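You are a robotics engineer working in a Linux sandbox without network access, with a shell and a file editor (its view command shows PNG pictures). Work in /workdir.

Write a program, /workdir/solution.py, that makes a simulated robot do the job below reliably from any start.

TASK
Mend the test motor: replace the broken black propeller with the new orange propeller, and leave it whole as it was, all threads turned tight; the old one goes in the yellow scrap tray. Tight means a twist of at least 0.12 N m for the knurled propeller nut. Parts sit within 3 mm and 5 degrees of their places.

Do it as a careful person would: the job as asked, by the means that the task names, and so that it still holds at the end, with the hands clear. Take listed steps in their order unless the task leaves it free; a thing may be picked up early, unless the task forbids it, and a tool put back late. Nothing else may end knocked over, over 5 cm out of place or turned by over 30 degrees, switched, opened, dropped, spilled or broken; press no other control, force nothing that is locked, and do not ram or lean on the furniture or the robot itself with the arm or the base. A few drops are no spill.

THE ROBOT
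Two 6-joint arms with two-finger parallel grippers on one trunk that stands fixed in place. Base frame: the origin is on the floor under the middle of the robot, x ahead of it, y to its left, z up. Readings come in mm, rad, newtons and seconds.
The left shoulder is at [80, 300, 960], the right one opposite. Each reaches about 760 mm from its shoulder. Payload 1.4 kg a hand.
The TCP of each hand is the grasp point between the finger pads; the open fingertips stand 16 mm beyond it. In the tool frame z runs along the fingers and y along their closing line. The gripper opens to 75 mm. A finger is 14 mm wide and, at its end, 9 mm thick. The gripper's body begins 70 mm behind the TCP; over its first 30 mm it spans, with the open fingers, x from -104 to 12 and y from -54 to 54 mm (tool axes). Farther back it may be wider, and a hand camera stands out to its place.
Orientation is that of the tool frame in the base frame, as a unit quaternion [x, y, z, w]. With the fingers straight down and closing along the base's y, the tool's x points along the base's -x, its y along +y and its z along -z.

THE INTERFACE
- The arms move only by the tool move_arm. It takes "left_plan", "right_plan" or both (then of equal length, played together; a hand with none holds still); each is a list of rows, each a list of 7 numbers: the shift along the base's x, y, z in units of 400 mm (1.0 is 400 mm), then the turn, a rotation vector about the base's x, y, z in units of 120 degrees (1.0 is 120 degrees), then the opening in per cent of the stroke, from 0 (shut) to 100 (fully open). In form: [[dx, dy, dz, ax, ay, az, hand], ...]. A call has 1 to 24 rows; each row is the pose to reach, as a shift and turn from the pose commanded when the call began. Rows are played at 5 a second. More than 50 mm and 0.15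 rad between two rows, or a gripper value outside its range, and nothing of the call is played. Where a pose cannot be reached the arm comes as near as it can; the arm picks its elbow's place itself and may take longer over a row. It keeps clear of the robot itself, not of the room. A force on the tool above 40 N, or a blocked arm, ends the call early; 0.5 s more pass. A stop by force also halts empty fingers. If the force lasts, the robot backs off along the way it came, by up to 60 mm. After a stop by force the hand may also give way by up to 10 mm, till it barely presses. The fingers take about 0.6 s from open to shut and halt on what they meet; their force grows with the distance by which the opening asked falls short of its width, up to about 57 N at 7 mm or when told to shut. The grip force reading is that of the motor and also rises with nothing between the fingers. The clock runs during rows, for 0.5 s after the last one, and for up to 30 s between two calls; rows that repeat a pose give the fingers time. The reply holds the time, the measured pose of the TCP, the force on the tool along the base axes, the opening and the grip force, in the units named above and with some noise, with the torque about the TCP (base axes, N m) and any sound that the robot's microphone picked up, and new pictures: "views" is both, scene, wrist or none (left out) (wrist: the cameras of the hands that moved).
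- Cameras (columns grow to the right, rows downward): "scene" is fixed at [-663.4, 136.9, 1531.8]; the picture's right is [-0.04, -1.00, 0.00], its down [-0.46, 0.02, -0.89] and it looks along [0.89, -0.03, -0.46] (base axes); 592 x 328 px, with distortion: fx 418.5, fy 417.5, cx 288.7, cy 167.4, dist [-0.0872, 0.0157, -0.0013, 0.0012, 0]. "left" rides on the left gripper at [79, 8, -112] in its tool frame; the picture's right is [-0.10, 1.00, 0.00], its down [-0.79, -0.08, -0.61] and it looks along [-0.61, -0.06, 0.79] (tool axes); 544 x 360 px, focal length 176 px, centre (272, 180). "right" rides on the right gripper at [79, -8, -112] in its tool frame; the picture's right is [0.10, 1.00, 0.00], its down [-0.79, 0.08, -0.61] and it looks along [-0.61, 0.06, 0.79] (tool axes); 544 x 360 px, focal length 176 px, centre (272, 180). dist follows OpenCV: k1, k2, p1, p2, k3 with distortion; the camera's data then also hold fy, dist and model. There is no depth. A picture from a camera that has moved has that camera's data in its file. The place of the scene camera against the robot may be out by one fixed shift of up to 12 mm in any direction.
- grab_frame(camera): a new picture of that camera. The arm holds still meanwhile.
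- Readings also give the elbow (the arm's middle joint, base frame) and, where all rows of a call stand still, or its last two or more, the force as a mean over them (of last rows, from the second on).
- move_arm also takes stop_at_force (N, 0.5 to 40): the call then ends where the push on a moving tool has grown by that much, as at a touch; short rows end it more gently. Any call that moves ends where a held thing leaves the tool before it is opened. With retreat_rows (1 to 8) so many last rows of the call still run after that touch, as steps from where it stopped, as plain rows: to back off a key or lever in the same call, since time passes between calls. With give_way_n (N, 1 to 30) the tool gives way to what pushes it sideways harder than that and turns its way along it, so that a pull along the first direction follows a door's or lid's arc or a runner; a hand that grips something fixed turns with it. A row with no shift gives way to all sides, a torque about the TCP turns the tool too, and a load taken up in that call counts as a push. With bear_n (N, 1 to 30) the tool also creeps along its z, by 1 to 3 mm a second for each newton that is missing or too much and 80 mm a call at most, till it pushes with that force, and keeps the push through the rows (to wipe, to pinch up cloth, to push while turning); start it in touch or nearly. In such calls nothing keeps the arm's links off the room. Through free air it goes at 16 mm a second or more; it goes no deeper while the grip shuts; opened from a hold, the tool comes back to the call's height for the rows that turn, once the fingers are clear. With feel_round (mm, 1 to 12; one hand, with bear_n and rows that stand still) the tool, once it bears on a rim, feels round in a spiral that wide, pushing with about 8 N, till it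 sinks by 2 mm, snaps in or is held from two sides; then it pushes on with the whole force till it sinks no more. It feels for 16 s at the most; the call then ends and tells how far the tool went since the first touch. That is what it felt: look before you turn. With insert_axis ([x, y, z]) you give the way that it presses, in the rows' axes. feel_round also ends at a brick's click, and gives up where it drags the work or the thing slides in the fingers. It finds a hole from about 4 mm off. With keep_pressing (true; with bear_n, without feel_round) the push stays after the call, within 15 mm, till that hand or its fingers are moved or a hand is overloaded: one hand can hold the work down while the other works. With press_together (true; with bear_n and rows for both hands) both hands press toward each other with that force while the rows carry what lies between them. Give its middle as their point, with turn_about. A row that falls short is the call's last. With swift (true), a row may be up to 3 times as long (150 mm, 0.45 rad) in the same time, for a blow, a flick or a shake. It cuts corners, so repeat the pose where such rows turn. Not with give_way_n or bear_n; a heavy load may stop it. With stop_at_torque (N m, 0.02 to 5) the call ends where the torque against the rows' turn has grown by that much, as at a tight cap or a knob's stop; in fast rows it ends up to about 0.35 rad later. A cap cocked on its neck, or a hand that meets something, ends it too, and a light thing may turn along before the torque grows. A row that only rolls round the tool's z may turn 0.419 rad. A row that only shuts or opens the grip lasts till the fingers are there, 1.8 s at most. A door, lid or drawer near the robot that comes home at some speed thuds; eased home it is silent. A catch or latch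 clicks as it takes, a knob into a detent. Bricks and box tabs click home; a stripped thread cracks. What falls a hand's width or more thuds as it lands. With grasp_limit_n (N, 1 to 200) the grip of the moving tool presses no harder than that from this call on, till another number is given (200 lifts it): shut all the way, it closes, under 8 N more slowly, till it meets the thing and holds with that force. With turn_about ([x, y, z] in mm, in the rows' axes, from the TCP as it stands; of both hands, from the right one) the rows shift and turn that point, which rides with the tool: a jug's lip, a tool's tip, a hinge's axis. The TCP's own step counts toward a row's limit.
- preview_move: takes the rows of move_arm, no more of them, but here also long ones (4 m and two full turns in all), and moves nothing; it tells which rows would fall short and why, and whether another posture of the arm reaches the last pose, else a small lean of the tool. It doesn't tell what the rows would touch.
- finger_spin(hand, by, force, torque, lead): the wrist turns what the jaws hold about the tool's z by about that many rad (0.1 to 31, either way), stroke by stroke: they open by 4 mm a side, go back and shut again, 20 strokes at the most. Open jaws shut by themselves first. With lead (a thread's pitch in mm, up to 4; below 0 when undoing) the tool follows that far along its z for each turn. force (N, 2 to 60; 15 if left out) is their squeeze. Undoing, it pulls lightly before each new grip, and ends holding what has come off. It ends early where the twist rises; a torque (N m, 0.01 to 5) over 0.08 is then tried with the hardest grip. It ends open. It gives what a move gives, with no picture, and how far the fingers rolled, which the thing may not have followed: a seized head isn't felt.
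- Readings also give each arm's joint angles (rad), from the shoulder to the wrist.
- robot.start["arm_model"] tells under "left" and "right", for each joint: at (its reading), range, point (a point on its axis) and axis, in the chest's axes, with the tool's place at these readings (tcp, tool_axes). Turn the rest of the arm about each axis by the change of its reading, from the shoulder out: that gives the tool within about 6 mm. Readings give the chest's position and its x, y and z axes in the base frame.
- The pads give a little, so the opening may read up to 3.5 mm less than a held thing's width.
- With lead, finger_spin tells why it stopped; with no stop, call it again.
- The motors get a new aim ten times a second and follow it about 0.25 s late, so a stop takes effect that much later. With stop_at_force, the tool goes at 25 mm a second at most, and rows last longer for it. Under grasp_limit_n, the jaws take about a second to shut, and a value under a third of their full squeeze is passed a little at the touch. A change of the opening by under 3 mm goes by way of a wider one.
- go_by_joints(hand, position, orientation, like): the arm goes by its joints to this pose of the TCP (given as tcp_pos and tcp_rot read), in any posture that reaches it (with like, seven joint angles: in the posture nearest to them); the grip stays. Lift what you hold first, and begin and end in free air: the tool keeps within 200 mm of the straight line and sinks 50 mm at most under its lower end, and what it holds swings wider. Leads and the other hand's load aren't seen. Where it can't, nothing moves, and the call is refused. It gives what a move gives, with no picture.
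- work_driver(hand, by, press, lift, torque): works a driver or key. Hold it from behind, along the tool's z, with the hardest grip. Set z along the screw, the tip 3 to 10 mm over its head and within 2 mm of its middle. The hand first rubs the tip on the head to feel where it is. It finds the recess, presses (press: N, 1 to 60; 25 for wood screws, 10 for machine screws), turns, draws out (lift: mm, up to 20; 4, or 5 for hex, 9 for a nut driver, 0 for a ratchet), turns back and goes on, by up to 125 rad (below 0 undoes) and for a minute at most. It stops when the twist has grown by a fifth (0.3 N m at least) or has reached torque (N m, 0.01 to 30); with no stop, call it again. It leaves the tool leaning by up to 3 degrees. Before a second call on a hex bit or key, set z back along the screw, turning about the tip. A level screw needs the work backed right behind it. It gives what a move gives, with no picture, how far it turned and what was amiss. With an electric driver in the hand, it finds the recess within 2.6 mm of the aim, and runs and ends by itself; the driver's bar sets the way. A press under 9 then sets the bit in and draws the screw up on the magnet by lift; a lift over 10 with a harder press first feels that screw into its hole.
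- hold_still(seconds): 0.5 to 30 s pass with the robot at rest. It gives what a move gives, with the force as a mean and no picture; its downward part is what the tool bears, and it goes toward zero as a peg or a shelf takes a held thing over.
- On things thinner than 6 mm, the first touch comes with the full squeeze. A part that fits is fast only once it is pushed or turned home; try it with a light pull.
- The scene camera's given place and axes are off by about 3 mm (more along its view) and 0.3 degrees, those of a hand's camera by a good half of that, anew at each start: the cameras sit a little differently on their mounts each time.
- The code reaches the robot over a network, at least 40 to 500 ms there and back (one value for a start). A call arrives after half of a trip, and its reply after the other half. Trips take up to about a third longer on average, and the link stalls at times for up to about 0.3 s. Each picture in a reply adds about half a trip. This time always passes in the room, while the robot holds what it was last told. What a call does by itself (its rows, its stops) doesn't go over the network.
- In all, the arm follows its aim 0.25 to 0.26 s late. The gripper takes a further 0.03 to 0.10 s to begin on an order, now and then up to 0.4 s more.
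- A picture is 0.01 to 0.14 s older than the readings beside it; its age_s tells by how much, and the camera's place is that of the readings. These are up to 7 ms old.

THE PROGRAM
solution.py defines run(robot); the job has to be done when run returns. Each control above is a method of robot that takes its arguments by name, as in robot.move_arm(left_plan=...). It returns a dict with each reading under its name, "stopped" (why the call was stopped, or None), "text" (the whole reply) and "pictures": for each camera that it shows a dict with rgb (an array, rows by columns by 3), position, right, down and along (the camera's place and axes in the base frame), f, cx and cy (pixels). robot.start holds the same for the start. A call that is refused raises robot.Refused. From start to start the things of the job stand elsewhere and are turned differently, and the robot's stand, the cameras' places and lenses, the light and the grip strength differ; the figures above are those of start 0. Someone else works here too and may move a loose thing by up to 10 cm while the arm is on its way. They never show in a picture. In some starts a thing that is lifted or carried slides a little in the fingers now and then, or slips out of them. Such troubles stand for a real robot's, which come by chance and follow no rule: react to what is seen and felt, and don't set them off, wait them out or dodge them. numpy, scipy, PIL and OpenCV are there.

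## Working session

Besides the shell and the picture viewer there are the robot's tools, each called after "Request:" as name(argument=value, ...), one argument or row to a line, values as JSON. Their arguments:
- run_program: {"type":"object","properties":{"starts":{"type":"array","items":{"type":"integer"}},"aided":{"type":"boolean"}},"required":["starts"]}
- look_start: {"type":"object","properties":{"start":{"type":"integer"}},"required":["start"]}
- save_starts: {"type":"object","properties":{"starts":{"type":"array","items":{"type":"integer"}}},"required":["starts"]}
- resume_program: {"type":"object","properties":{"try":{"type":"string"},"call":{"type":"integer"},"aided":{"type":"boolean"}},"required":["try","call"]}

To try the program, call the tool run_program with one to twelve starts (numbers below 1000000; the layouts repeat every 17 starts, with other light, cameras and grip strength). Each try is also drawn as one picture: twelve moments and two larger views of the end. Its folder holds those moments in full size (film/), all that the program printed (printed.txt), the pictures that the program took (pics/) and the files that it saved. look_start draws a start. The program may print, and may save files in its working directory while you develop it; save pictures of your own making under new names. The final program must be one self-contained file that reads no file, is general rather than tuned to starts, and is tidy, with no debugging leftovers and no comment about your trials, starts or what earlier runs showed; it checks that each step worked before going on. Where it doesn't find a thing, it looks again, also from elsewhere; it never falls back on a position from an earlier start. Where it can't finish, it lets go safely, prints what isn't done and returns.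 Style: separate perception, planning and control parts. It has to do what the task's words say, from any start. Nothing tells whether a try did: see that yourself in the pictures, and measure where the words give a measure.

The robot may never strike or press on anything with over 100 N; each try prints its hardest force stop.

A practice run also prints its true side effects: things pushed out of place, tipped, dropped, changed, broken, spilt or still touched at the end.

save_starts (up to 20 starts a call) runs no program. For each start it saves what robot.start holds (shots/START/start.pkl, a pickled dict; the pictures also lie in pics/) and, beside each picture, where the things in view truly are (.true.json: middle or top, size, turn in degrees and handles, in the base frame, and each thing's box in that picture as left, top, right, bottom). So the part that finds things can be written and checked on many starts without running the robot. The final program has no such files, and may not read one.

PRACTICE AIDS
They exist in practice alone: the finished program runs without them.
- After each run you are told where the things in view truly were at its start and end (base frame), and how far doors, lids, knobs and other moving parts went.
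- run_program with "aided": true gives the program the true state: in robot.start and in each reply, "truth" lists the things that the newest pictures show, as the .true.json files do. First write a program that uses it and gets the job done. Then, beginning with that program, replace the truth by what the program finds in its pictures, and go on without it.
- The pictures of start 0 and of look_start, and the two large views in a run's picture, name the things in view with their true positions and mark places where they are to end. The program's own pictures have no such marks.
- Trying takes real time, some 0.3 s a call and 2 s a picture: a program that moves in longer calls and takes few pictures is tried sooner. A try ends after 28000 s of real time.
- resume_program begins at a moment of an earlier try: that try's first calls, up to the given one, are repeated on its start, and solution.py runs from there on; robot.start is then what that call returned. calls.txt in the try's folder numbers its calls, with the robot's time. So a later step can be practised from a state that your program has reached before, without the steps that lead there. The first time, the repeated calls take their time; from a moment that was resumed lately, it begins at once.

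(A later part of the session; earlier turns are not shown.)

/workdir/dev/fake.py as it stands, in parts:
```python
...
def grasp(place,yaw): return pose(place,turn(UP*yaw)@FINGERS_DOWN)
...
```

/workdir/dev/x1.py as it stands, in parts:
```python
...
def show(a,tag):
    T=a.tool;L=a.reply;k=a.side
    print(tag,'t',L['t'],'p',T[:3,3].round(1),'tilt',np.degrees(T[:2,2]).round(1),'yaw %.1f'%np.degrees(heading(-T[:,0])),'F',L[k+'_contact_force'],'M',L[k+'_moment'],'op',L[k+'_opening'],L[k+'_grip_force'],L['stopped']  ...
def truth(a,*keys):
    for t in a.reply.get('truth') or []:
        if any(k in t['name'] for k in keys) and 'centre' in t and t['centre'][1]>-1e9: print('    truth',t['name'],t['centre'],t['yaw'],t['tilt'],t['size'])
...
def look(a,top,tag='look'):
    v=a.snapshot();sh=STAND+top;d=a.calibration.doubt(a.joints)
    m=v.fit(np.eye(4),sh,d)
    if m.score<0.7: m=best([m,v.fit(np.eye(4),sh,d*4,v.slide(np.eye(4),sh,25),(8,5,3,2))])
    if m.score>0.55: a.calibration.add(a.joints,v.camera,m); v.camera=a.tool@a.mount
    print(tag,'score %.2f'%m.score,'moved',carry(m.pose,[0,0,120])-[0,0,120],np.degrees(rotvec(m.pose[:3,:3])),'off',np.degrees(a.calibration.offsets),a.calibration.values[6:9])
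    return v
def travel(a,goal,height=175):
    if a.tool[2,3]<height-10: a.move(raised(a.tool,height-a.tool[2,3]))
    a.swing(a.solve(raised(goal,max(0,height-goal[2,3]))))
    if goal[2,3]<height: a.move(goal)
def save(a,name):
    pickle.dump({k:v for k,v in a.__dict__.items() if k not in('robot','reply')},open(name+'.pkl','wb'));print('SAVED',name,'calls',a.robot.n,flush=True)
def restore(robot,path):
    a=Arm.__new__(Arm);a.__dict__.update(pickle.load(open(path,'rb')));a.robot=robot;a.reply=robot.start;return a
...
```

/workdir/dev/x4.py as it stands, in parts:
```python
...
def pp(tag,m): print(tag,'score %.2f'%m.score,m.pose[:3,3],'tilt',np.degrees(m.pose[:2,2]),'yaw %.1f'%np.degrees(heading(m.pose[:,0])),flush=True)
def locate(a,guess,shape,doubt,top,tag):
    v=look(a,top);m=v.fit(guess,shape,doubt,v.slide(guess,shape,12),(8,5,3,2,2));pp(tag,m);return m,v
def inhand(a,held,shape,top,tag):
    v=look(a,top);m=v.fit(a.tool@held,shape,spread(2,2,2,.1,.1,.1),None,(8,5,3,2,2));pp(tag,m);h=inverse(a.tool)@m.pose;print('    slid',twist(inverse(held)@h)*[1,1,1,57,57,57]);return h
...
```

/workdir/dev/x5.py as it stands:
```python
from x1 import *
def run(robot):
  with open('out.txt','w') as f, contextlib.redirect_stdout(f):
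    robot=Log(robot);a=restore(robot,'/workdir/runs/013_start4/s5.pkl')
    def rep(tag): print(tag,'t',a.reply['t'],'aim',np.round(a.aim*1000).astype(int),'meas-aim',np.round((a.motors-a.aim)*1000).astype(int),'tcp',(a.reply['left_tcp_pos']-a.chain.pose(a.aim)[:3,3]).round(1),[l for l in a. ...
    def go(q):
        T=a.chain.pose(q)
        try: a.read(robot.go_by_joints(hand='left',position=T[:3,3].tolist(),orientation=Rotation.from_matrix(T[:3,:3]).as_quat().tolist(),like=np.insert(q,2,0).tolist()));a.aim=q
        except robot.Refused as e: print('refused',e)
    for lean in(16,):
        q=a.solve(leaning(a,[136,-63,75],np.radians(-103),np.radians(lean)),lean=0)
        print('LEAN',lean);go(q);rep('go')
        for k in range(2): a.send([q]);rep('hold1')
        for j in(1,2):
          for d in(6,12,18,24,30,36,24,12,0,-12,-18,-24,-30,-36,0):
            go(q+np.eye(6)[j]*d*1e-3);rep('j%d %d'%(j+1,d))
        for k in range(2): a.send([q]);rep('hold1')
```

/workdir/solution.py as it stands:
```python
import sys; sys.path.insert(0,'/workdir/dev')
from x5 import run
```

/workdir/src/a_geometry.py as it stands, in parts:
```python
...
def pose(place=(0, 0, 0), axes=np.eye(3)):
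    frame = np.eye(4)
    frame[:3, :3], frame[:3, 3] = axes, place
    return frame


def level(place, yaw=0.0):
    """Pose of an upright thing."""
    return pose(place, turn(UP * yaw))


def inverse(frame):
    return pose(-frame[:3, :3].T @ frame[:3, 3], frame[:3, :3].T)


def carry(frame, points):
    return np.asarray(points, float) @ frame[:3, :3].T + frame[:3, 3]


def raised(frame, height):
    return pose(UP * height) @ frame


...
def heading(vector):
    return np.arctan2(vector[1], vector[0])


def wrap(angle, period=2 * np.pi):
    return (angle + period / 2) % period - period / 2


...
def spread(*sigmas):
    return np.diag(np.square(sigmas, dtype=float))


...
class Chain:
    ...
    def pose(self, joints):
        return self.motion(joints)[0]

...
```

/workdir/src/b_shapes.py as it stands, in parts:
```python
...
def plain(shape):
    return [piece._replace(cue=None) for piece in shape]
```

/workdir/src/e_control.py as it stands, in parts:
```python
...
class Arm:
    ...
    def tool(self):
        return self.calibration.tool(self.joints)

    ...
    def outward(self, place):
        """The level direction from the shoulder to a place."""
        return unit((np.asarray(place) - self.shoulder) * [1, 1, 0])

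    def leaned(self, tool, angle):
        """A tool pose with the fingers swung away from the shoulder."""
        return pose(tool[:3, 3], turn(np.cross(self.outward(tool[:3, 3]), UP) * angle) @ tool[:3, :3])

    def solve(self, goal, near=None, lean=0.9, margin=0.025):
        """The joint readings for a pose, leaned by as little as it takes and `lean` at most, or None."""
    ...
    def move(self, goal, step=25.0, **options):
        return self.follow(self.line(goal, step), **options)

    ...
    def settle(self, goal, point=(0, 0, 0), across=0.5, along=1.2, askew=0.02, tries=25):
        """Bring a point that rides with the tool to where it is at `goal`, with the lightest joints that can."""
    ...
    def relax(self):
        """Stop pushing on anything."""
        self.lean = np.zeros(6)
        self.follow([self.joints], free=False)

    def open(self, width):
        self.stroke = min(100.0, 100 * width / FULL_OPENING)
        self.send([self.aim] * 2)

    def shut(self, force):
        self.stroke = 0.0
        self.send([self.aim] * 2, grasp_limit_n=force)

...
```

```bash
cd /workdir; cat > dev/x6.py <<'E'
from x4 import *
def run(robot):
  with open('out.txt','w') as f, contextlib.redirect_stdout(f):
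    left=robot.start['left_tcp_pos'][1]<150;robot=Log(robot)
    if left: a=restore(robot,'/workdir/runs/013_start4/s5.pkl');P=level([136,-63,26],np.radians(-103))
    else:
        a=restore(robot,'/workdir/runs/012_start14/s4.pkl');P=level([184,-19,26],np.radians(-85))
        g=grasp([35,205,24],0)
        travel(a,raised(g,60));a.move(raised(g,12));a.move(g,4,free=False);show(a,'down');a.relax();a.open(34);a.move(raised(g,70));look(a,[]);truth(a,'black prop');a.open(75)
    sg=1 if left else -1;y0=heading(a.outward([0,0,0]));top=plain(FLANGE+SHAFT)
    y1=heading(a.outward(P[:3,3]));P=level(P[:3,3],y1+wrap(heading(P[:,0])-y1,np.pi))
    def grip(P):
        g=a.calibration.tool(a.solve(grasp(P[:3,3]+[0,0,45],heading(P[:,0])),margin=0.05))
        return pose(P[:3,3]+[0,0,3.5]-g[:3,2]*17,g[:3,:3])
    g=grip(P);print('grip',g)
    if not left: travel(a,raised(g,60))
    a.open(44)
    for h in(40,20):
        a.move(raised(g,h));m,v=locate(a,P,NEW_PROPELLER,spread(5,5,4,.01,.01,.1),top,'orange');P=m.pose;g=grip(P)
    a.move(g,10);m,v=locate(a,P,NEW_PROPELLER,spread(3,3,3,.01,.01,.1),top,'orange');P=m.pose;g=grip(P);n=robot.n;print(a.settle(g,point=[0,0,15],across=1,along=1),robot.n-n);show(a,'at hub');truth(a,'orange prop','ler holder')
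    a.shut(20);show(a,'shut');held0=inverse(a.tool)@level(P[:3,3],heading(P[:,0]));held=inhand(a,held0,NEW_PROPELLER,top,'held');truth(a,'orange prop','ler holder')
    g=a.tool
    for h in(20,): a.move(raised(g,h),3,free=False);show(a,'lift');held=inhand(a,held0,NEW_PROPELLER,top,'held');truth(a,'orange prop','ler holder')
    def measure(held):
        v=look(a,top);m=v.fit(a.tool@held,NEW_PROPELLER,spread(2,2,2,.02,.05,.05),None,(8,5,3,2,2));pp('held',m);return inverse(a.tool)@m.pose
    held=pose(held[:3,3],held0[:3,:3]);at=lambda x,y,z:level([x,y,z],-sg*np.pi/2)@inverse(held)
    travel(a,at(0,0,140),190);show(a,'over');held=measure(held);truth(a,'orange prop');a.held=held;save(a,'s6')
    for dx,dy in((0,0),(1.5,0),(0,1.5),(-2.5,0),(0,-2.5),(0,0)):
        a.move(at(dx,dy,133));h=measure(held);n=robot.n;print('OFFSET',dx,dy,a.settle(at(dx,dy,131),point=h[:3,3]),robot.n-n,(a.tool@h)[:3,3]);truth(a,'orange prop')
        for z in(124,116):
            a.move(at(dx,dy,z),2,free=False);show(a,'  down %d %s'%(z,(a.tool@h)[:3,3]));truth(a,'orange prop')
        h=measure(held);a.move(at(dx,dy,136),3,free=False)
    a.move(at(0,0,133));h=measure(held);a.settle(at(0,0,131),point=h[:3,3]);a.move(at(0,0,100),2,free=False);show(a,'down %s'%(a.tool@h)[:3,3]);measure(held);truth(a,'orange prop')
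    a.relax();a.open(40);show(a,'open');look(a,top);truth(a,'orange prop');a.move(raised(a.tool,45));look(a,top);truth(a,'orange prop');save(a,'s7')
E
echo "import sys; sys.path.insert(0,'/workdir/dev')
from x6 import run" > solution.py
```

```text
(no output)
```

Request:
resume_program(
  try="013_start4",
  call=219,
  aided=true,
)

```text
start 4: the program ran to its end; ended at 691 s after 171 calls; force stops 0; side effects: none; picture: runs/018_start4/film.png
truly, at the start (base frame, mm): orange propeller middle [536.0, -23.0, 771.0], turned -103.0 degrees; red nose cone middle [400.0, 40.0, 871.0], turned -90.0 degrees; broken black propeller middle [400.0, 50.0, 843.0], turned -90.0 degrees; scrap tray top [450.0, 250.0, 744.0], turned -90.0 degrees; plywood deck middle [375.0, -370.0, 781.0], turned -90.0 degrees; yellow scrap tray middle [450.0, 250.0, 755.0], turned -90.0 degrees; green servo middle [505.0, -300.0, 763.0], turned -88.0 degrees; yellow servo middle [505.0, -240.0, 763.0], turned -93.0 degrees; red servo middle [505.0, -360.0, 763.0], turned -86.0 degrees; white servo horn middle [590.0, -300.0, 757.0], turned -90.0 degrees; white servo horn middle [590.0, -245.0, 757.0], turned -90.0 degrees; white servo horn middle [590.0, -355.0, 757.0], turned -90.0 degrees; horn holder middle [590.0, -300.0, 748.0], turned -90.0 degrees; black clamp strap middle [545.0, -460.0, 747.0], turned -87.0 degrees; grey receiver middle [410.0, -545.0, 752.0], turned -94.0 degrees; blue radio battery middle [340.0, -545.0, 752.0], turned -85.0 degrees
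truly, at the end (base frame, mm): orange propeller middle [477.0, 50.0, 745.0], turned -105.0 degrees; knurled propeller nut middle [305.0, 71.0, 746.0], turned 128.0 degrees; red nose cone middle [304.0, 142.0, 761.0], turned -107.0 degrees; broken black propeller middle [423.0, 245.0, 749.0], turned -2.0 degrees; scrap tray top [450.0, 250.0, 744.0], turned -90.0 degrees; plywood deck middle [375.0, -370.0, 781.0], turned -90.0 degrees; green servo middle [505.0, -300.0, 763.0], turned -88.0 degrees; red servo middle [505.0, -360.0, 763.0], turned -86.0 degrees; yellow servo middle [505.0, -240.0, 763.0], turned -93.0 degrees; propeller holder middle [537.0, -24.0, 759.0], turned -103.0 degrees; white servo horn middle [590.0, -300.0, 757.0], turned -90.0 degrees; white servo horn middle [590.0, -355.0, 757.0], turned -90.0 degrees; white servo horn middle [590.0, -245.0, 757.0], turned -90.0 degrees; horn holder middle [590.0, -300.0, 748.0], turned -90.0 degrees; yellow scrap tray middle [450.0, 250.0, 755.0], turned -90.0 degrees; black clamp strap middle [545.0, -460.0, 747.0], turned -87.0 degrees
```

Request:
resume_program(
  try="012_start14",
  call=183,
  aided=true,
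)

```text
start 14: the program ran to its end; ended at 674 s after 224 calls; force stops 0; side effects: prop holder tipped; picture: runs/019_start14/film.png
truly, at the start (base frame, mm): orange propeller middle [634.0, -79.0, 771.0], turned -85.0 degrees; red nose cone middle [450.0, -60.0, 871.0], turned -90.0 degrees; broken black propeller middle [450.0, -50.0, 843.0], turned -90.0 degrees; scrap tray top [500.0, 150.0, 744.0], turned -90.0 degrees; yellow servo middle [555.0, -340.0, 763.0], turned -93.0 degrees; plywood deck middle [425.0, -470.0, 781.0], turned -90.0 degrees; green servo middle [555.0, -400.0, 763.0], turned -88.0 degrees; yellow scrap tray middle [500.0, 150.0, 755.0], turned -90.0 degrees; red servo middle [555.0, -460.0, 763.0], turned -86.0 degrees; white servo horn middle [640.0, -345.0, 757.0], turned -90.0 degrees; horn holder middle [640.0, -400.0, 748.0], turned -90.0 degrees; black clamp strap middle [595.0, -560.0, 747.0], turned -87.0 degrees; propeller holder middle [634.0, -79.0, 759.0], turned -85.0 degrees; blue radio battery middle [390.0, -645.0, 752.0], turned -85.0 degrees; grey receiver middle [460.0, -645.0, 752.0], turned -94.0 degrees; radio deck leaflet middle [784.0, -470.0, 873.0], turned -90.0 degrees
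truly, at the end (base frame, mm): orange propeller middle [360.0, -56.0, 745.0], turned -64.0 degrees; knurled propeller nut middle [355.0, -92.0, 746.0], turned -124.0 degrees; red nose cone middle [352.0, -161.0, 761.0], turned -67.0 degrees; broken black propeller middle [500.0, 144.0, 749.0], turned 173.0 degrees; scrap tray top [502.0, 145.0, 744.0], turned -92.0 degrees; propeller holder middle [610.0, -107.0, 757.0], turned -162.0 degrees; yellow scrap tray middle [502.0, 145.0, 755.0], turned -92.0 degrees; yellow servo middle [555.0, -340.0, 763.0], turned -93.0 degrees; propeller leaflet middle [783.0, 22.0, 873.0], turned -89.0 degrees; white servo horn middle [640.0, -345.0, 757.0], turned -90.0 degrees; green servo middle [555.0, -400.0, 763.0], turned -88.0 degrees; white servo horn middle [640.0, -400.0, 757.0], turned -90.0 degrees; horn holder middle [640.0, -400.0, 748.0], turned -90.0 degrees; plywood deck middle [425.0, -470.0, 781.0], turned -90.0 degrees; red servo middle [555.0, -460.0, 763.0], turned -86.0 degrees
```

```bash
cd /workdir; for r in 018_start4 019_start14; do grep -v '^look' runs/$r/out.txt | cut -c1-190 | sed 's/  */ /g; s/truth orange propeller/T/; s/\[203.0, 19.0, 11.0\]//; s/ M \[[^]]*\]//'; done
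```

```text
grip [[ 0.24 0.94 0.26 131.57]
 [ 0.96 -0.2 -0.18 -60.01]
 [ -0.11 0.29 -0.95 45.64]
 [ 0. 0. 0. 1. ]]
orange score 1.00 [137.4 -63.31 27.57] tilt [-0.22 -0.27] yaw -103.2
orange score 0.99 [137.27 -63.34 27.35] tilt [-0.33 -0.43] yaw -103.3
orange score 0.91 [137.34 -63.4 27.04] tilt [-0.31 -0.34] yaw -103.2
True 3
at hub t 478.7 p [133.1 -61. 47.3] tilt [ 14.7 -10.5] yaw -104.3 F [-1.0, 0.4, 0.2] op 44.6 0.2 
 T [536.0, -23.0, 771.0] -103.0 0 
 truth propeller holder [536.0, -23.0, 759.0] -103.0 0 [80.0, 50.0, 39.0]
shut t 481.6 p [134.4 -60.9 48.5] tilt [ 14.8 -10.7] yaw -104.3 F [0.3, -0.4, 0.5] op 18.1 17.5 
held score 0.99 [138.12 -63.07 27.54] tilt [-2.19 0.45] yaw -103.3
 slid [ 0.08 0.99 0.23 2.27 0.07 -0.1 ]
 T [536.0, -23.0, 772.0] -103.0 1 
 truth propeller holder [536.0, -23.0, 759.0] -103.0 0 [80.0, 50.0, 39.0]
lift t 485.6 p [135.2 -59.6 68.7] tilt [ 14.8 -10.9] yaw -104.2 F [-0.7, -0.8, -0.7] op 17.7 16.8 
held score 0.97 [138.87 -63.34 45.83] tilt [-6.09 1.57] yaw -103.1
 slid [ 0.02 1.58 -0.26 6.31 0.13 0.02]
 T [537.0, -23.0, 790.0] -103.0 6 
 truth propeller holder [537.0, -24.0, 759.0] -103.0 0 [80.0, 50.0, 39.0]
over t 494.1 p [ -5.4 1.1 161. ] tilt [16.7 -7.1] yaw -91.0 F [0.5, 1.0, 1.9] op 17.7 16.5 
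held score 0.92 [ -2.1 -0.66 142.05] tilt [-1.1 -0.68] yaw -89.6
 T [398.0, 38.0, 885.0] -90.0 6 
SAVED s6 calls 18
held score 0.90 [ -0.51 0.49 131.76] tilt [-0.49 -0.24] yaw -90.1
OFFSET 0 0 True 1 [ -0.04 -0.56 132.1 ]
 T [400.0, 39.0, 875.0] -90.0 5 
 down 124 [ 0.75 -0.65 130.42] t 501.2 p [ -3. 1.6 150.1] tilt [15.8 -8.1] yaw -91.0 F [-1.0, -0.5, 3.7] op 17.7 16.5 
 T [400.0, 38.0, 874.0] -89.0 6 
 down 116 [ 0.3 -2.41 125.34] t 504.1 p [ -3.5 0. 145. ] tilt [16. -8.7] yaw -91.4 F [-0.9, 0.1, 5.4] op 17.1 16.8 
 T [400.0, 37.0, 869.0] -69.0 36 
held score 0.14 [ -0.09 -2.77 124.37] tilt [-0.49 -3.11] yaw -90.6
held score 0.15 [ 1.05 2.45 130.02] tilt [-0.25 -3.35] yaw -90.3
OFFSET 1.5 0 False 25 [ -0.1 1.55 128.83]
 T [402.0, 38.0, 875.0] -71.0 31 
 down 124 [ 0.84 1.64 127.91] t 539.3 p [ -1.7 1. 150.7] tilt [16.1 -8.5] yaw -91.4 F [-0.9, -3.1, 7.6] op 16.7 17.3 
 T [402.0, 38.0, 875.0] -71.0 31 
 down 116 [ 2.61 -2.98 124. ] t 542.2 p [ -0.2 -3.2 146.8] tilt [16.7 -9.4] yaw -91.6 F [-1.3, -1.8, 6.2] op 16.8 16.8 
 T [404.0, 34.0, 872.0] -59.0 43 
held score 0.13 [ 2.39 -6.23 126.78] tilt [-1.2 2.58] yaw -91.1
held score 0.16 [ -0.73 -1.31 134.2 ] tilt [0.34 0.26] yaw -90.8
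OFFSET 0 1.5 False 25 [ 1.17 2.86 132.6 ]
 T [399.0, 41.0, 875.0] -62.0 30 
 down 124 [ 0.84 2.16 131.84] t 577.7 p [ -4.2 4.6 150.8] tilt [16.1 -7.9] yaw -91.2 F [-2.6, -2.9, 7.3] op 16.2 17.7 
 T [399.0, 40.0, 875.0] -62.0 30 
 down 116 [ 1.44 2.02 130.72] t 580.6 p [ -3.7 4.4 149.6] tilt [16.2 -7.9] yaw -91.2 F [-3.5, -2.4, 11.0] op 16.2 17.5 
 T [400.0, 40.0, 875.0] -62.0 30 
held score 0.14 [ -0.08 3.89 127.71] tilt [-0.62 -3.71] yaw -90.1
held score 0.17 [ -0.36 4.11 131.06] tilt [-0.44 -3.8 ] yaw -90.1
OFFSET -2.5 0 False 25 [ -3.59 1.59 128.92]
 T [397.0, 39.0, 874.0] -62.0 28 
 down 124 [ -1.71 1.01 123.07] t 614.9 p [ -5.2 1.8 144.4] tilt [16. -8.1] yaw -91.4 F [-1.7, 0.0, 4.3] op 16.2 17.5 
 T [399.0, 38.0, 869.0] -62.0 29 
 down 116 [ -1.85 0.43 122.23] t 617.2 p [ -5.3 1.3 143.5] tilt [16. -8.2] yaw -91.4 F [-1.7, -0.5, 7.5] op 16.2 17.4 
 T [399.0, 38.0, 869.0] -62.0 29 
held score 0.16 [ -0.97 0.05 122.92] tilt [-0.47 -3.28] yaw -90.8
held score 0.17 [ -1.59 -0.31 125.17] tilt [ 0.88 -3.5 ] yaw -92.0
OFFSET 0 -2.5 True 21 [ 0.89 -2.02 130.03]
 T [400.0, 37.0, 874.0] -61.0 29 
 down 124 [ 1.22 -2.74 129.77] t 647.6 p [ -3.2 -1.4 150.2] tilt [16. -8.1] yaw -91.2 F [0.9, -3.5, 3.4] op 16.2 17.8 
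 T [401.0, 36.0, 874.0] -61.0 29 
 down 116 [ 1.59 -3.91 127.76] t 650.5 p [ -2.9 -2.4 148.1] tilt [16.2 -8.5] yaw -91.3 F [-2.9, -1.9, 10.2] op 16.2 17.4 
 T [401.0, 35.0, 873.0] -61.0 29 
held score 0.16 [ 0.68 -3.88 128.11] tilt [-0.68 1.59] yaw -91.0
held score 0.13 [ -0.02 2.92 131.63] tilt [-0.08 -3.51] yaw -89.9
OFFSET 0 0 True 7 [ -0.7 1.33 129.9 ]
 T [401.0, 40.0, 875.0] -62.0 29 
 down 124 [ 0.72 1.4 128.79] t 666.1 p [ -2.4 2.2 150.3] tilt [16.2 -7.9] yaw -91.3 F [-1.2, -0.7, 6.1] op 16.2 17.7 
 T [401.0, 39.0, 875.0] -61.0 30 
 down 116 [ 1.42 -1.16 127.2 ] t 669.0 p [ -1.8 -0.2 148.7] tilt [16.5 -8.4] yaw -91.5 F [-1.8, -0.7, 7.5] op 16.2 18.0 
 T [402.0, 36.0, 874.0] -61.0 29 
held score 0.15 [ 1.23 -4.04 129.5 ] tilt [-1.06 2.42] yaw -91.0
held score 0.15 [ 0.83 3.08 131.12] tilt [ 0.03 -3.34] yaw -89.5
down [ 10.95 -11.1 113.16] t 683.7 p [ 6. -10.1 134.6] tilt [18.8 -9.9] yaw -91.9 F [-1.1, -3.2, 6.5] op 16.5 19.8 
held score 0.11 [ 6.39 -13.24 113.85] tilt [-3.54 3.13] yaw -90.4
 T [411.0, 27.0, 861.0] -56.0 44 
open t 687.4 p [ 6.3 -11.8 135.4] tilt [ 19. -10.1] yaw -92.1 F [-0.8, -0.2, 0.0] op 40.6 0.0 
 T [477.0, 50.0, 745.0] -105.0 180 
 T [477.0, 50.0, 745.0] -105.0 180 
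SAVED s7 calls 171
down t 384.4 p [ 37. 206.9 29. ] tilt [18.4 19.9] yaw -3.7 F [0.3, 0.6, 0.4] op 17.1 16.6 
 truth broken black propeller [500.0, 144.0, 749.0] 173.0 0 [184.0, 19.0, 11.0]
grip [[ 0.11 -0.93 0.36 177.85]
 [ -0.99 -0.06 0.14 -21.44]
 [ -0.11 -0.37 -0.92 45.16]
 [ 0. 0. 0. 1. ]]
orange score 1.00 [185.02 -20.29 27.34] tilt [0.01 0.37] yaw 94.7
orange score 1.00 [185.35 -20.09 27.55] tilt [0.04 0.47] yaw 94.7
orange score 0.95 [185.5 -20. 27.77] tilt [0.09 0.37] yaw 94.7
True 4
at hub t 414.4 p [178.6 -22.6 46.7] tilt [24.7 9.8] yaw 96.6 F [3.1, 1.2, 0.6] op 44.1 0.2 
 T [634.0, -79.0, 771.0] -85.0 0 
 truth propeller holder [634.0, -79.0, 759.0] -85.0 0 [80.0, 50.0, 39.0]
shut t 417.3 p [178.7 -23. 44.2] tilt [24.9 9.8] yaw 96.5 F [2.6, 1.2, -0.6] op 19.6 16.2 
held score 0.98 [183.69 -20.44 27.86] tilt [0.65 0.22] yaw 94.9
 slid [-0.28 1.82 0.64 0.65 0.16 0.23]
 T [632.0, -79.0, 772.0] -85.0 0 
 truth propeller holder [633.0, -79.0, 760.0] -85.0 0 [80.0, 50.0, 39.0]
lift t 421.1 p [177.3 -23.6 65.6] tilt [24.6 9.6] yaw 96.5 F [0.6, 0.8, -1.7] op 19.6 16.2 
held score 0.98 [182.06 -20.1 50.3 ] tilt [2.35 0.2 ] yaw 95.0
 slid [-0.26 1.96 0.78 2.02 0.04 0.26]
 T [631.0, -79.0, 794.0] -85.0 0 
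 truth propeller holder [632.0, -79.0, 782.0] -85.0 1 [80.0, 50.0, 39.0]
over t 429.0 p [ 0.4 1.6 170.6] tilt [27.6 8.7] yaw 91.9 F [-2.8, -2.0, 5.1] op 19.6 16.1 
held score 0.88 [ 4.29 3.34 155.02] tilt [-2.1 -0.4] yaw 89.8
 T [454.0, -57.0, 900.0] -90.0 3 
SAVED s6 calls 33
held score 0.85 [ 9.63 6.75 154. ] tilt [-3.26 5.82] yaw 84.9
OFFSET 0 0 False 25 [ 4.53 12.45 144.07]
 T [453.0, -29.0, 893.0] -124.0 67 
 down 124 [ 4.34 12.85 141.18] t 462.7 p [ -1.2 9.9 156.2] tilt [27.4 11.8] yaw 93.1 F [-3.0, 7.6, 8.4] op 15.3 16.2 
 T [453.0, -28.0, 892.0] -124.0 67 
 down 116 [ 5.43 14.03 138.22] t 467.1 p [ -0.3 10.9 153.1] tilt [28. 12.4] yaw 93.3 F [-3.8, 7.7, 10.5] op 15.0 15.8 
 T [454.0, -26.0, 889.0] -123.0 67 
held score 0.09 [ 7.96 19.14 142.12] tilt [-3.24 -7.42] yaw 89.6
held score 0.10 [ 6.97 19.14 143.56] tilt [-1.28 -7.89] yaw 91.7
OFFSET 1.5 0 False 25 [ -6.85 16.65 146.06]
 T [436.0, -29.0, 890.0] -115.0 68 
 down 124 [ -6.22 20.49 141.43] t 506.8 p [-12.2 17.1 155. ] tilt [25.2 12.6] yaw 96.4 F [-0.9, 4.0, 2.5] op 14.9 16.1 
 T [437.0, -26.0, 887.0] -116.0 68 
 down 116 [ -5.19 22.55 138.27] t 511.5 p [-11.3 19. 151.7] tilt [25.8 13.2] yaw 96.9 F [-0.6, 5.8, 4.2] op 14.9 15.9 
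 T [438.0, -24.0, 884.0] -116.0 68 
held score 0.05 [ -7.15 20.2 136.47] tilt [-0.65 -6.16] yaw 94.4
held score 0.07 [-12.01 17.49 138.57] tilt [ 1.4 -4.02] yaw 91.1
OFFSET 0 1.5 False 25 [ -6.67 13.54 135.69]
 T [442.0, -25.0, 886.0] -117.0 68 
 down 124 [ -5.46 14.2 133.73] t 544.9 p [ -9.3 10.5 148.4] tilt [26.3 12.1] yaw 93.3 F [-7.4, 12.8, 7.4] op 14.9 16.1 
 T [444.0, -25.0, 886.0] -119.0 67 
 down 116 [ -4.95 14.45 133.55] t 548.3 p [ -8.8 10.7 148.2] tilt [26.4 12.3] yaw 93.4 F [-6.0, 14.0, 8.1] op 14.9 15.8 
 T [444.0, -24.0, 886.0] -119.0 67 
held score 0.06 [ 0.2 20.72 140.38] tilt [-1.37 -8.23] yaw 93.8
held score 0.05 [ 0.09 19.67 140.68] tilt [ 0.15 -7.88] yaw 93.1
OFFSET -2.5 0 False 25 [ 6.49 -34.85 131.76]
 T [446.0, -90.0, 886.0] -96.0 29 
 down 124 [ 5.84 -33.52 124.71] t 584.5 p [ -1.1 -34.3 137.8] tilt [28.1 0. ] yaw 88.3 F [0.3, -0.7, -0.9] op 12.8 16.6 
 T [445.0, -88.0, 879.0] -95.0 29 
 down 116 [ 1.4 -42.2 117.46] t 589.2 p [ -5.6 -42.5 130.6] tilt [28.3 -1.9] yaw 87.1 F [-0.3, -2.2, 4.7] op 12.8 16.7 
 T [441.0, -97.0, 872.0] -96.0 30 
held score 0.87 [ -1.13 -39.4 111.11] tilt [-1.3 10.05] yaw 80.7
held score 0.86 [ 7.9 -21.85 127.85] tilt [-1.86 8.04] yaw 82.1
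OFFSET 0 -2.5 False 25 [ -0.58 6.61 132.21]
 T [443.0, -55.0, 893.0] -91.0 26 
 down 124 [ -3.69 0.74 122.7 ] t 624.2 p [ -7.1 -12.5 137. ] tilt [25.1 6.3] yaw 92.1 F [0.3, 0.2, 0.5] op 12.7 17.6 
 T [440.0, -61.0, 883.0] -90.0 26 
 down 116 [ -9.86 3.3 111.3 ] t 626.6 p [-13.2 -10.2 125.4] tilt [24.4 7.1] yaw 91.4 F [0.5, -0.6, 1.8] op 12.7 17.5 
 T [435.0, -59.0, 872.0] -90.0 26 
held score 0.86 [ -9.22 0.88 112.08] tilt [1.7 4.6] yaw 85.7
held score 0.91 [ 1.96 15.03 137.55] tilt [-0.38 2.24] yaw 86.1
OFFSET 0 0 True 20 [ -0.28 11.45 131.88]
 T [443.0, -49.0, 892.0] -89.0 27 
 down 124 [ -4.52 7.18 121.57] t 654.6 p [ -8.6 -6.1 135.5] tilt [25. 8.1] yaw 90.9 F [1.9, 0.7, -0.1] op 12.7 17.4 
 T [439.0, -53.0, 882.0] -90.0 27 
 down 116 [ -3.93 6.94 119.04] t 656.6 p [ -8.1 -6.2 133. ] tilt [25.8 7.7] yaw 91.5 F [0.5, -0.7, 1.0] op 12.7 17.9 
 T [440.0, -54.0, 880.0] -90.0 27 
held score 0.91 [ -3.57 6.25 120.29] tilt [0.11 4.2 ] yaw 85.6
held score 0.91 [ 1.16 15.77 136. ] tilt [0.14 1.92] yaw 86.2
down [ -0.62 5.41 111.48] t 668.0 p [ -5.3 -8.2 125. ] tilt [27.1 8.7] yaw 90.9 F [0.5, 1.6, 6.9] op 12.7 18.5 
held score 0.93 [ 0.01 4.29 112.82] tilt [-1.24 2.29] yaw 84.9
 T [443.0, -56.0, 873.0] -91.0 29 
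open t 671.4 p [ -6.5 -13.1 124.2] tilt [27.8 8.2] yaw 90.6 F [1.7, 0.5, -0.7] op 39.5 0.1 
 T [427.0, -52.0, 833.0] -44.0 101 
 T [360.0, -56.0, 745.0] -64.0 180 
SAVED s7 calls 224
```

```bash
cd /workdir; cat > dev/x7.py <<'E'
from x4 import *
def run(robot):
  with open('out.txt','w') as f, contextlib.redirect_stdout(f):
    left=robot.start['left_tcp_pos'][1]<150;robot=Log(robot)
    if left: a=restore(robot,'/workdir/runs/013_start4/s5.pkl');P=level([136,-63,26],np.radians(-103))
    else:
        a=restore(robot,'/workdir/runs/012_start14/s4.pkl');P=level([184,-19,26],np.radians(-85))
        g=grasp([35,205,24],0)
        travel(a,raised(g,60));a.move(raised(g,12));a.move(g,4,free=False);show(a,'down');a.relax();a.open(34);a.move(raised(g,70));look(a,[]);truth(a,'black prop');a.open(75)
    sg=1 if left else -1;y0=heading(a.outward([0,0,0]));top=plain(FLANGE+SHAFT)
    y1=heading(a.outward(P[:3,3]))
    def grip(P):
        p=carry(P,[48,0,5.35]);g=a.leaned(grasp(p,y1+wrap(heading(P[:,0])-y1,np.pi)),0.3);g=a.calibration.tool(a.solve(raised(g,40),margin=0.05))
        return pose(p-g[:3,2]*10,g[:3,:3])
    g=grip(P);print('grip',g)
    a.open(44);travel(a,raised(g,60),100 if left else 175)
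    for h in(35,15):
        a.move(raised(g,h));m,v=locate(a,P,NEW_PROPELLER,spread(5,5,4,.01,.01,.1),top,'orange');P=m.pose;g=grip(P)
    n=robot.n;print(a.settle(g,point=[0,0,10],across=2,along=2),robot.n-n);show(a,'at blade');truth(a,'orange prop','ler holder')
    a.shut(20);show(a,'shut');held0=inverse(a.tool)@level(P[:3,3],heading(P[:,0]));held=inhand(a,held0,NEW_PROPELLER,top,'held');truth(a,'orange prop','ler holder')
    g=a.tool
    for h in(22,): a.move(raised(g,h),3,free=False);show(a,'lift');held=inhand(a,held0,NEW_PROPELLER,top,'held');truth(a,'orange prop','ler holder')
    held=pose(held[:3,3],held0[:3,:3]);spot=level([-95,-100 if left else 90,0],-np.pi/2)
    travel(a,raised(spot,30)@inverse(held),190);show(a,'over');inhand(a,held,NEW_PROPELLER,top,'held');truth(a,'orange prop')
    a.move(raised(spot,3)@inverse(held),4,free=False);show(a,'down');truth(a,'orange prop');a.relax();a.open(40);a.move(raised(a.tool,45));truth(a,'orange prop')
    P=spot
    def grip(P): return grasp(P[:3,3]+[0,0,18.5],wrap(heading(P[:,0])+sg*np.pi/2,np.pi)-sg*np.pi/2)
    for h in(50,20):
        a.move(raised(grip(P),h));m,v=locate(a,P,NEW_PROPELLER,spread(8,8,3,.03,.03,.2),top,'orange');P=m.pose;truth(a,'orange prop')
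    n=robot.n;print(a.settle(grip(P),point=[0,0,12],across=0.8,along=1),robot.n-n);show(a,'at hub');a.shut(30);show(a,'shut');held0=inverse(a.tool)@P;held=inhand(a,held0,NEW_PROPELLER,top,'held');truth(a,'orange prop')
    def measure(held):
        v=look(a,top);m=v.fit(a.tool@held,NEW_PROPELLER,spread(2,2,2,.02,.05,.05),None,(8,5,3,2,2));pp('held',m);return inverse(a.tool)@m.pose
    a.move(raised(a.tool,25),8);held=measure(held);print(held)
    at=lambda x,y,z:grasp([x,y,z+18],-sg*np.pi/2)
    travel(a,at(0,0,140),175);show(a,'over');held=measure(held);truth(a,'orange prop');a.held=held;save(a,'s6')
    for dx,dy in((0,0),(1,0),(0,1),(-2,0),(0,-2),(0,0)):
        a.move(at(dx,dy,133));h=measure(held);n=robot.n;print('OFFSET',dx,dy,a.settle(at(dx,dy,131)@pose(-h[:3,3]*[1,1,0]),point=h[:3,3]),robot.n-n,(a.tool@h)[:3,3]);truth(a,'orange prop')
        g=at(dx,dy,131)@pose(-h[:3,3]*[1,1,0])
        for z in(-6,-11):
            a.move(raised(g,z),2,free=False);show(a,'  down %d %s'%(z,(a.tool@h)[:3,3]));truth(a,'orange prop')
        h=measure(held);a.move(at(dx,dy,136),3,free=False)
E
echo "import sys; sys.path.insert(0,'/workdir/dev')
from x7 import run" > solution.py
cat > dev/o.sh <<'E'
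for r in "$@"; do echo == $r; grep -v '^look' /workdir/runs/$r/out.txt | cut -c1-190 | sed 's/  */ /g; s/truth orange propeller/T/; s/\[203.0, 19.0, 11.0\]//; s/\.0\b//g' | tr '\n' '~' | sed 's/~ T / T /g; s/~ truth / truth /g' | tr '~' '\n'; done
E
```

```text
(no output)
```

Request:
resume_program(
  try="013_start4",
  call=219,
  aided=true,
)

```text
start 4: the program ran to its end; ended at 606 s after 95 calls; force stops 0; side effects: prop new is still touched; picture: runs/020_start4/film.png
truly, at the start (base frame, mm): orange propeller middle [536.0, -23.0, 771.0], turned -103.0 degrees; red nose cone middle [400.0, 40.0, 871.0], turned -90.0 degrees; broken black propeller middle [400.0, 50.0, 843.0], turned -90.0 degrees; scrap tray top [450.0, 250.0, 744.0], turned -90.0 degrees; plywood deck middle [375.0, -370.0, 781.0], turned -90.0 degrees; yellow scrap tray middle [450.0, 250.0, 755.0], turned -90.0 degrees; green servo middle [505.0, -300.0, 763.0], turned -88.0 degrees; yellow servo middle [505.0, -240.0, 763.0], turned -93.0 degrees; red servo middle [505.0, -360.0, 763.0], turned -86.0 degrees; white servo horn middle [590.0, -300.0, 757.0], turned -90.0 degrees; white servo horn middle [590.0, -245.0, 757.0], turned -90.0 degrees; white servo horn middle [590.0, -355.0, 757.0], turned -90.0 degrees; horn holder middle [590.0, -300.0, 748.0], turned -90.0 degrees; black clamp strap middle [545.0, -460.0, 747.0], turned -87.0 degrees; grey receiver middle [410.0, -545.0, 752.0], turned -94.0 degrees; blue radio battery middle [340.0, -545.0, 752.0], turned -85.0 degrees
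truly, at the end (base frame, mm): orange propeller middle [400.0, 39.0, 880.0], turned -94.0 degrees; knurled propeller nut middle [305.0, 71.0, 746.0], turned 128.0 degrees; red nose cone middle [304.0, 142.0, 761.0], turned -107.0 degrees; broken black propeller middle [423.0, 245.0, 749.0], turned -2.0 degrees; plywood deck middle [375.0, -370.0, 781.0], turned -90.0 degrees; green servo middle [505.0, -300.0, 763.0], turned -88.0 degrees; propeller holder middle [533.0, -23.0, 759.0], turned -104.0 degrees; red servo middle [505.0, -360.0, 763.0], turned -86.0 degrees; yellow servo middle [505.0, -240.0, 763.0], turned -93.0 degrees; white servo horn middle [590.0, -300.0, 757.0], turned -90.0 degrees; yellow scrap tray middle [450.0, 250.0, 755.0], turned -90.0 degrees; white servo horn middle [590.0, -355.0, 757.0], turned -90.0 degrees; white servo horn middle [590.0, -245.0, 757.0], turned -90.0 degrees; horn holder middle [590.0, -300.0, 748.0], turned -90.0 degrees; black clamp strap middle [545.0, -460.0, 747.0], turned -87.0 degrees; grey receiver middle [410.0, -545.0, 752.0], turned -94.0 degrees
```

Request:
resume_program(
  try="012_start14",
  call=183,
  aided=true,
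)

```text
start 14: the program ran to its end; ended at 533 s after 106 calls; force stops 0; side effects: prop new is still touched; picture: runs/021_start14/film.png
truly, at the start (base frame, mm): orange propeller middle [634.0, -79.0, 771.0], turned -85.0 degrees; red nose cone middle [450.0, -60.0, 871.0], turned -90.0 degrees; broken black propeller middle [450.0, -50.0, 843.0], turned -90.0 degrees; scrap tray top [500.0, 150.0, 744.0], turned -90.0 degrees; yellow servo middle [555.0, -340.0, 763.0], turned -93.0 degrees; plywood deck middle [425.0, -470.0, 781.0], turned -90.0 degrees; green servo middle [555.0, -400.0, 763.0], turned -88.0 degrees; yellow scrap tray middle [500.0, 150.0, 755.0], turned -90.0 degrees; red servo middle [555.0, -460.0, 763.0], turned -86.0 degrees; white servo horn middle [640.0, -345.0, 757.0], turned -90.0 degrees; horn holder middle [640.0, -400.0, 748.0], turned -90.0 degrees; black clamp strap middle [595.0, -560.0, 747.0], turned -87.0 degrees; propeller holder middle [634.0, -79.0, 759.0], turned -85.0 degrees; blue radio battery middle [390.0, -645.0, 752.0], turned -85.0 degrees; grey receiver middle [460.0, -645.0, 752.0], turned -94.0 degrees; radio deck leaflet middle [784.0, -470.0, 873.0], turned -90.0 degrees
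truly, at the end (base frame, mm): orange propeller middle [450.0, -59.0, 883.0], turned -90.0 degrees; knurled propeller nut middle [355.0, -92.0, 746.0], turned -124.0 degrees; red nose cone middle [354.0, -160.0, 761.0], turned -67.0 degrees; broken black propeller middle [499.0, 147.0, 749.0], turned 176.0 degrees; scrap tray top [501.0, 147.0, 744.0], turned -89.0 degrees; propeller holder middle [637.0, -79.0, 759.0], turned -85.0 degrees; yellow scrap tray middle [501.0, 147.0, 755.0], turned -89.0 degrees; yellow servo middle [555.0, -340.0, 763.0], turned -93.0 degrees; propeller leaflet middle [783.0, 22.0, 873.0], turned -89.0 degrees; white servo horn middle [640.0, -345.0, 757.0], turned -90.0 degrees; green servo middle [555.0, -400.0, 763.0], turned -88.0 degrees; white servo horn middle [640.0, -400.0, 757.0], turned -90.0 degrees; horn holder middle [640.0, -400.0, 748.0], turned -90.0 degrees; red servo middle [555.0, -460.0, 763.0], turned -86.0 degrees; plywood deck middle [425.0, -470.0, 781.0], turned -90.0 degrees
```

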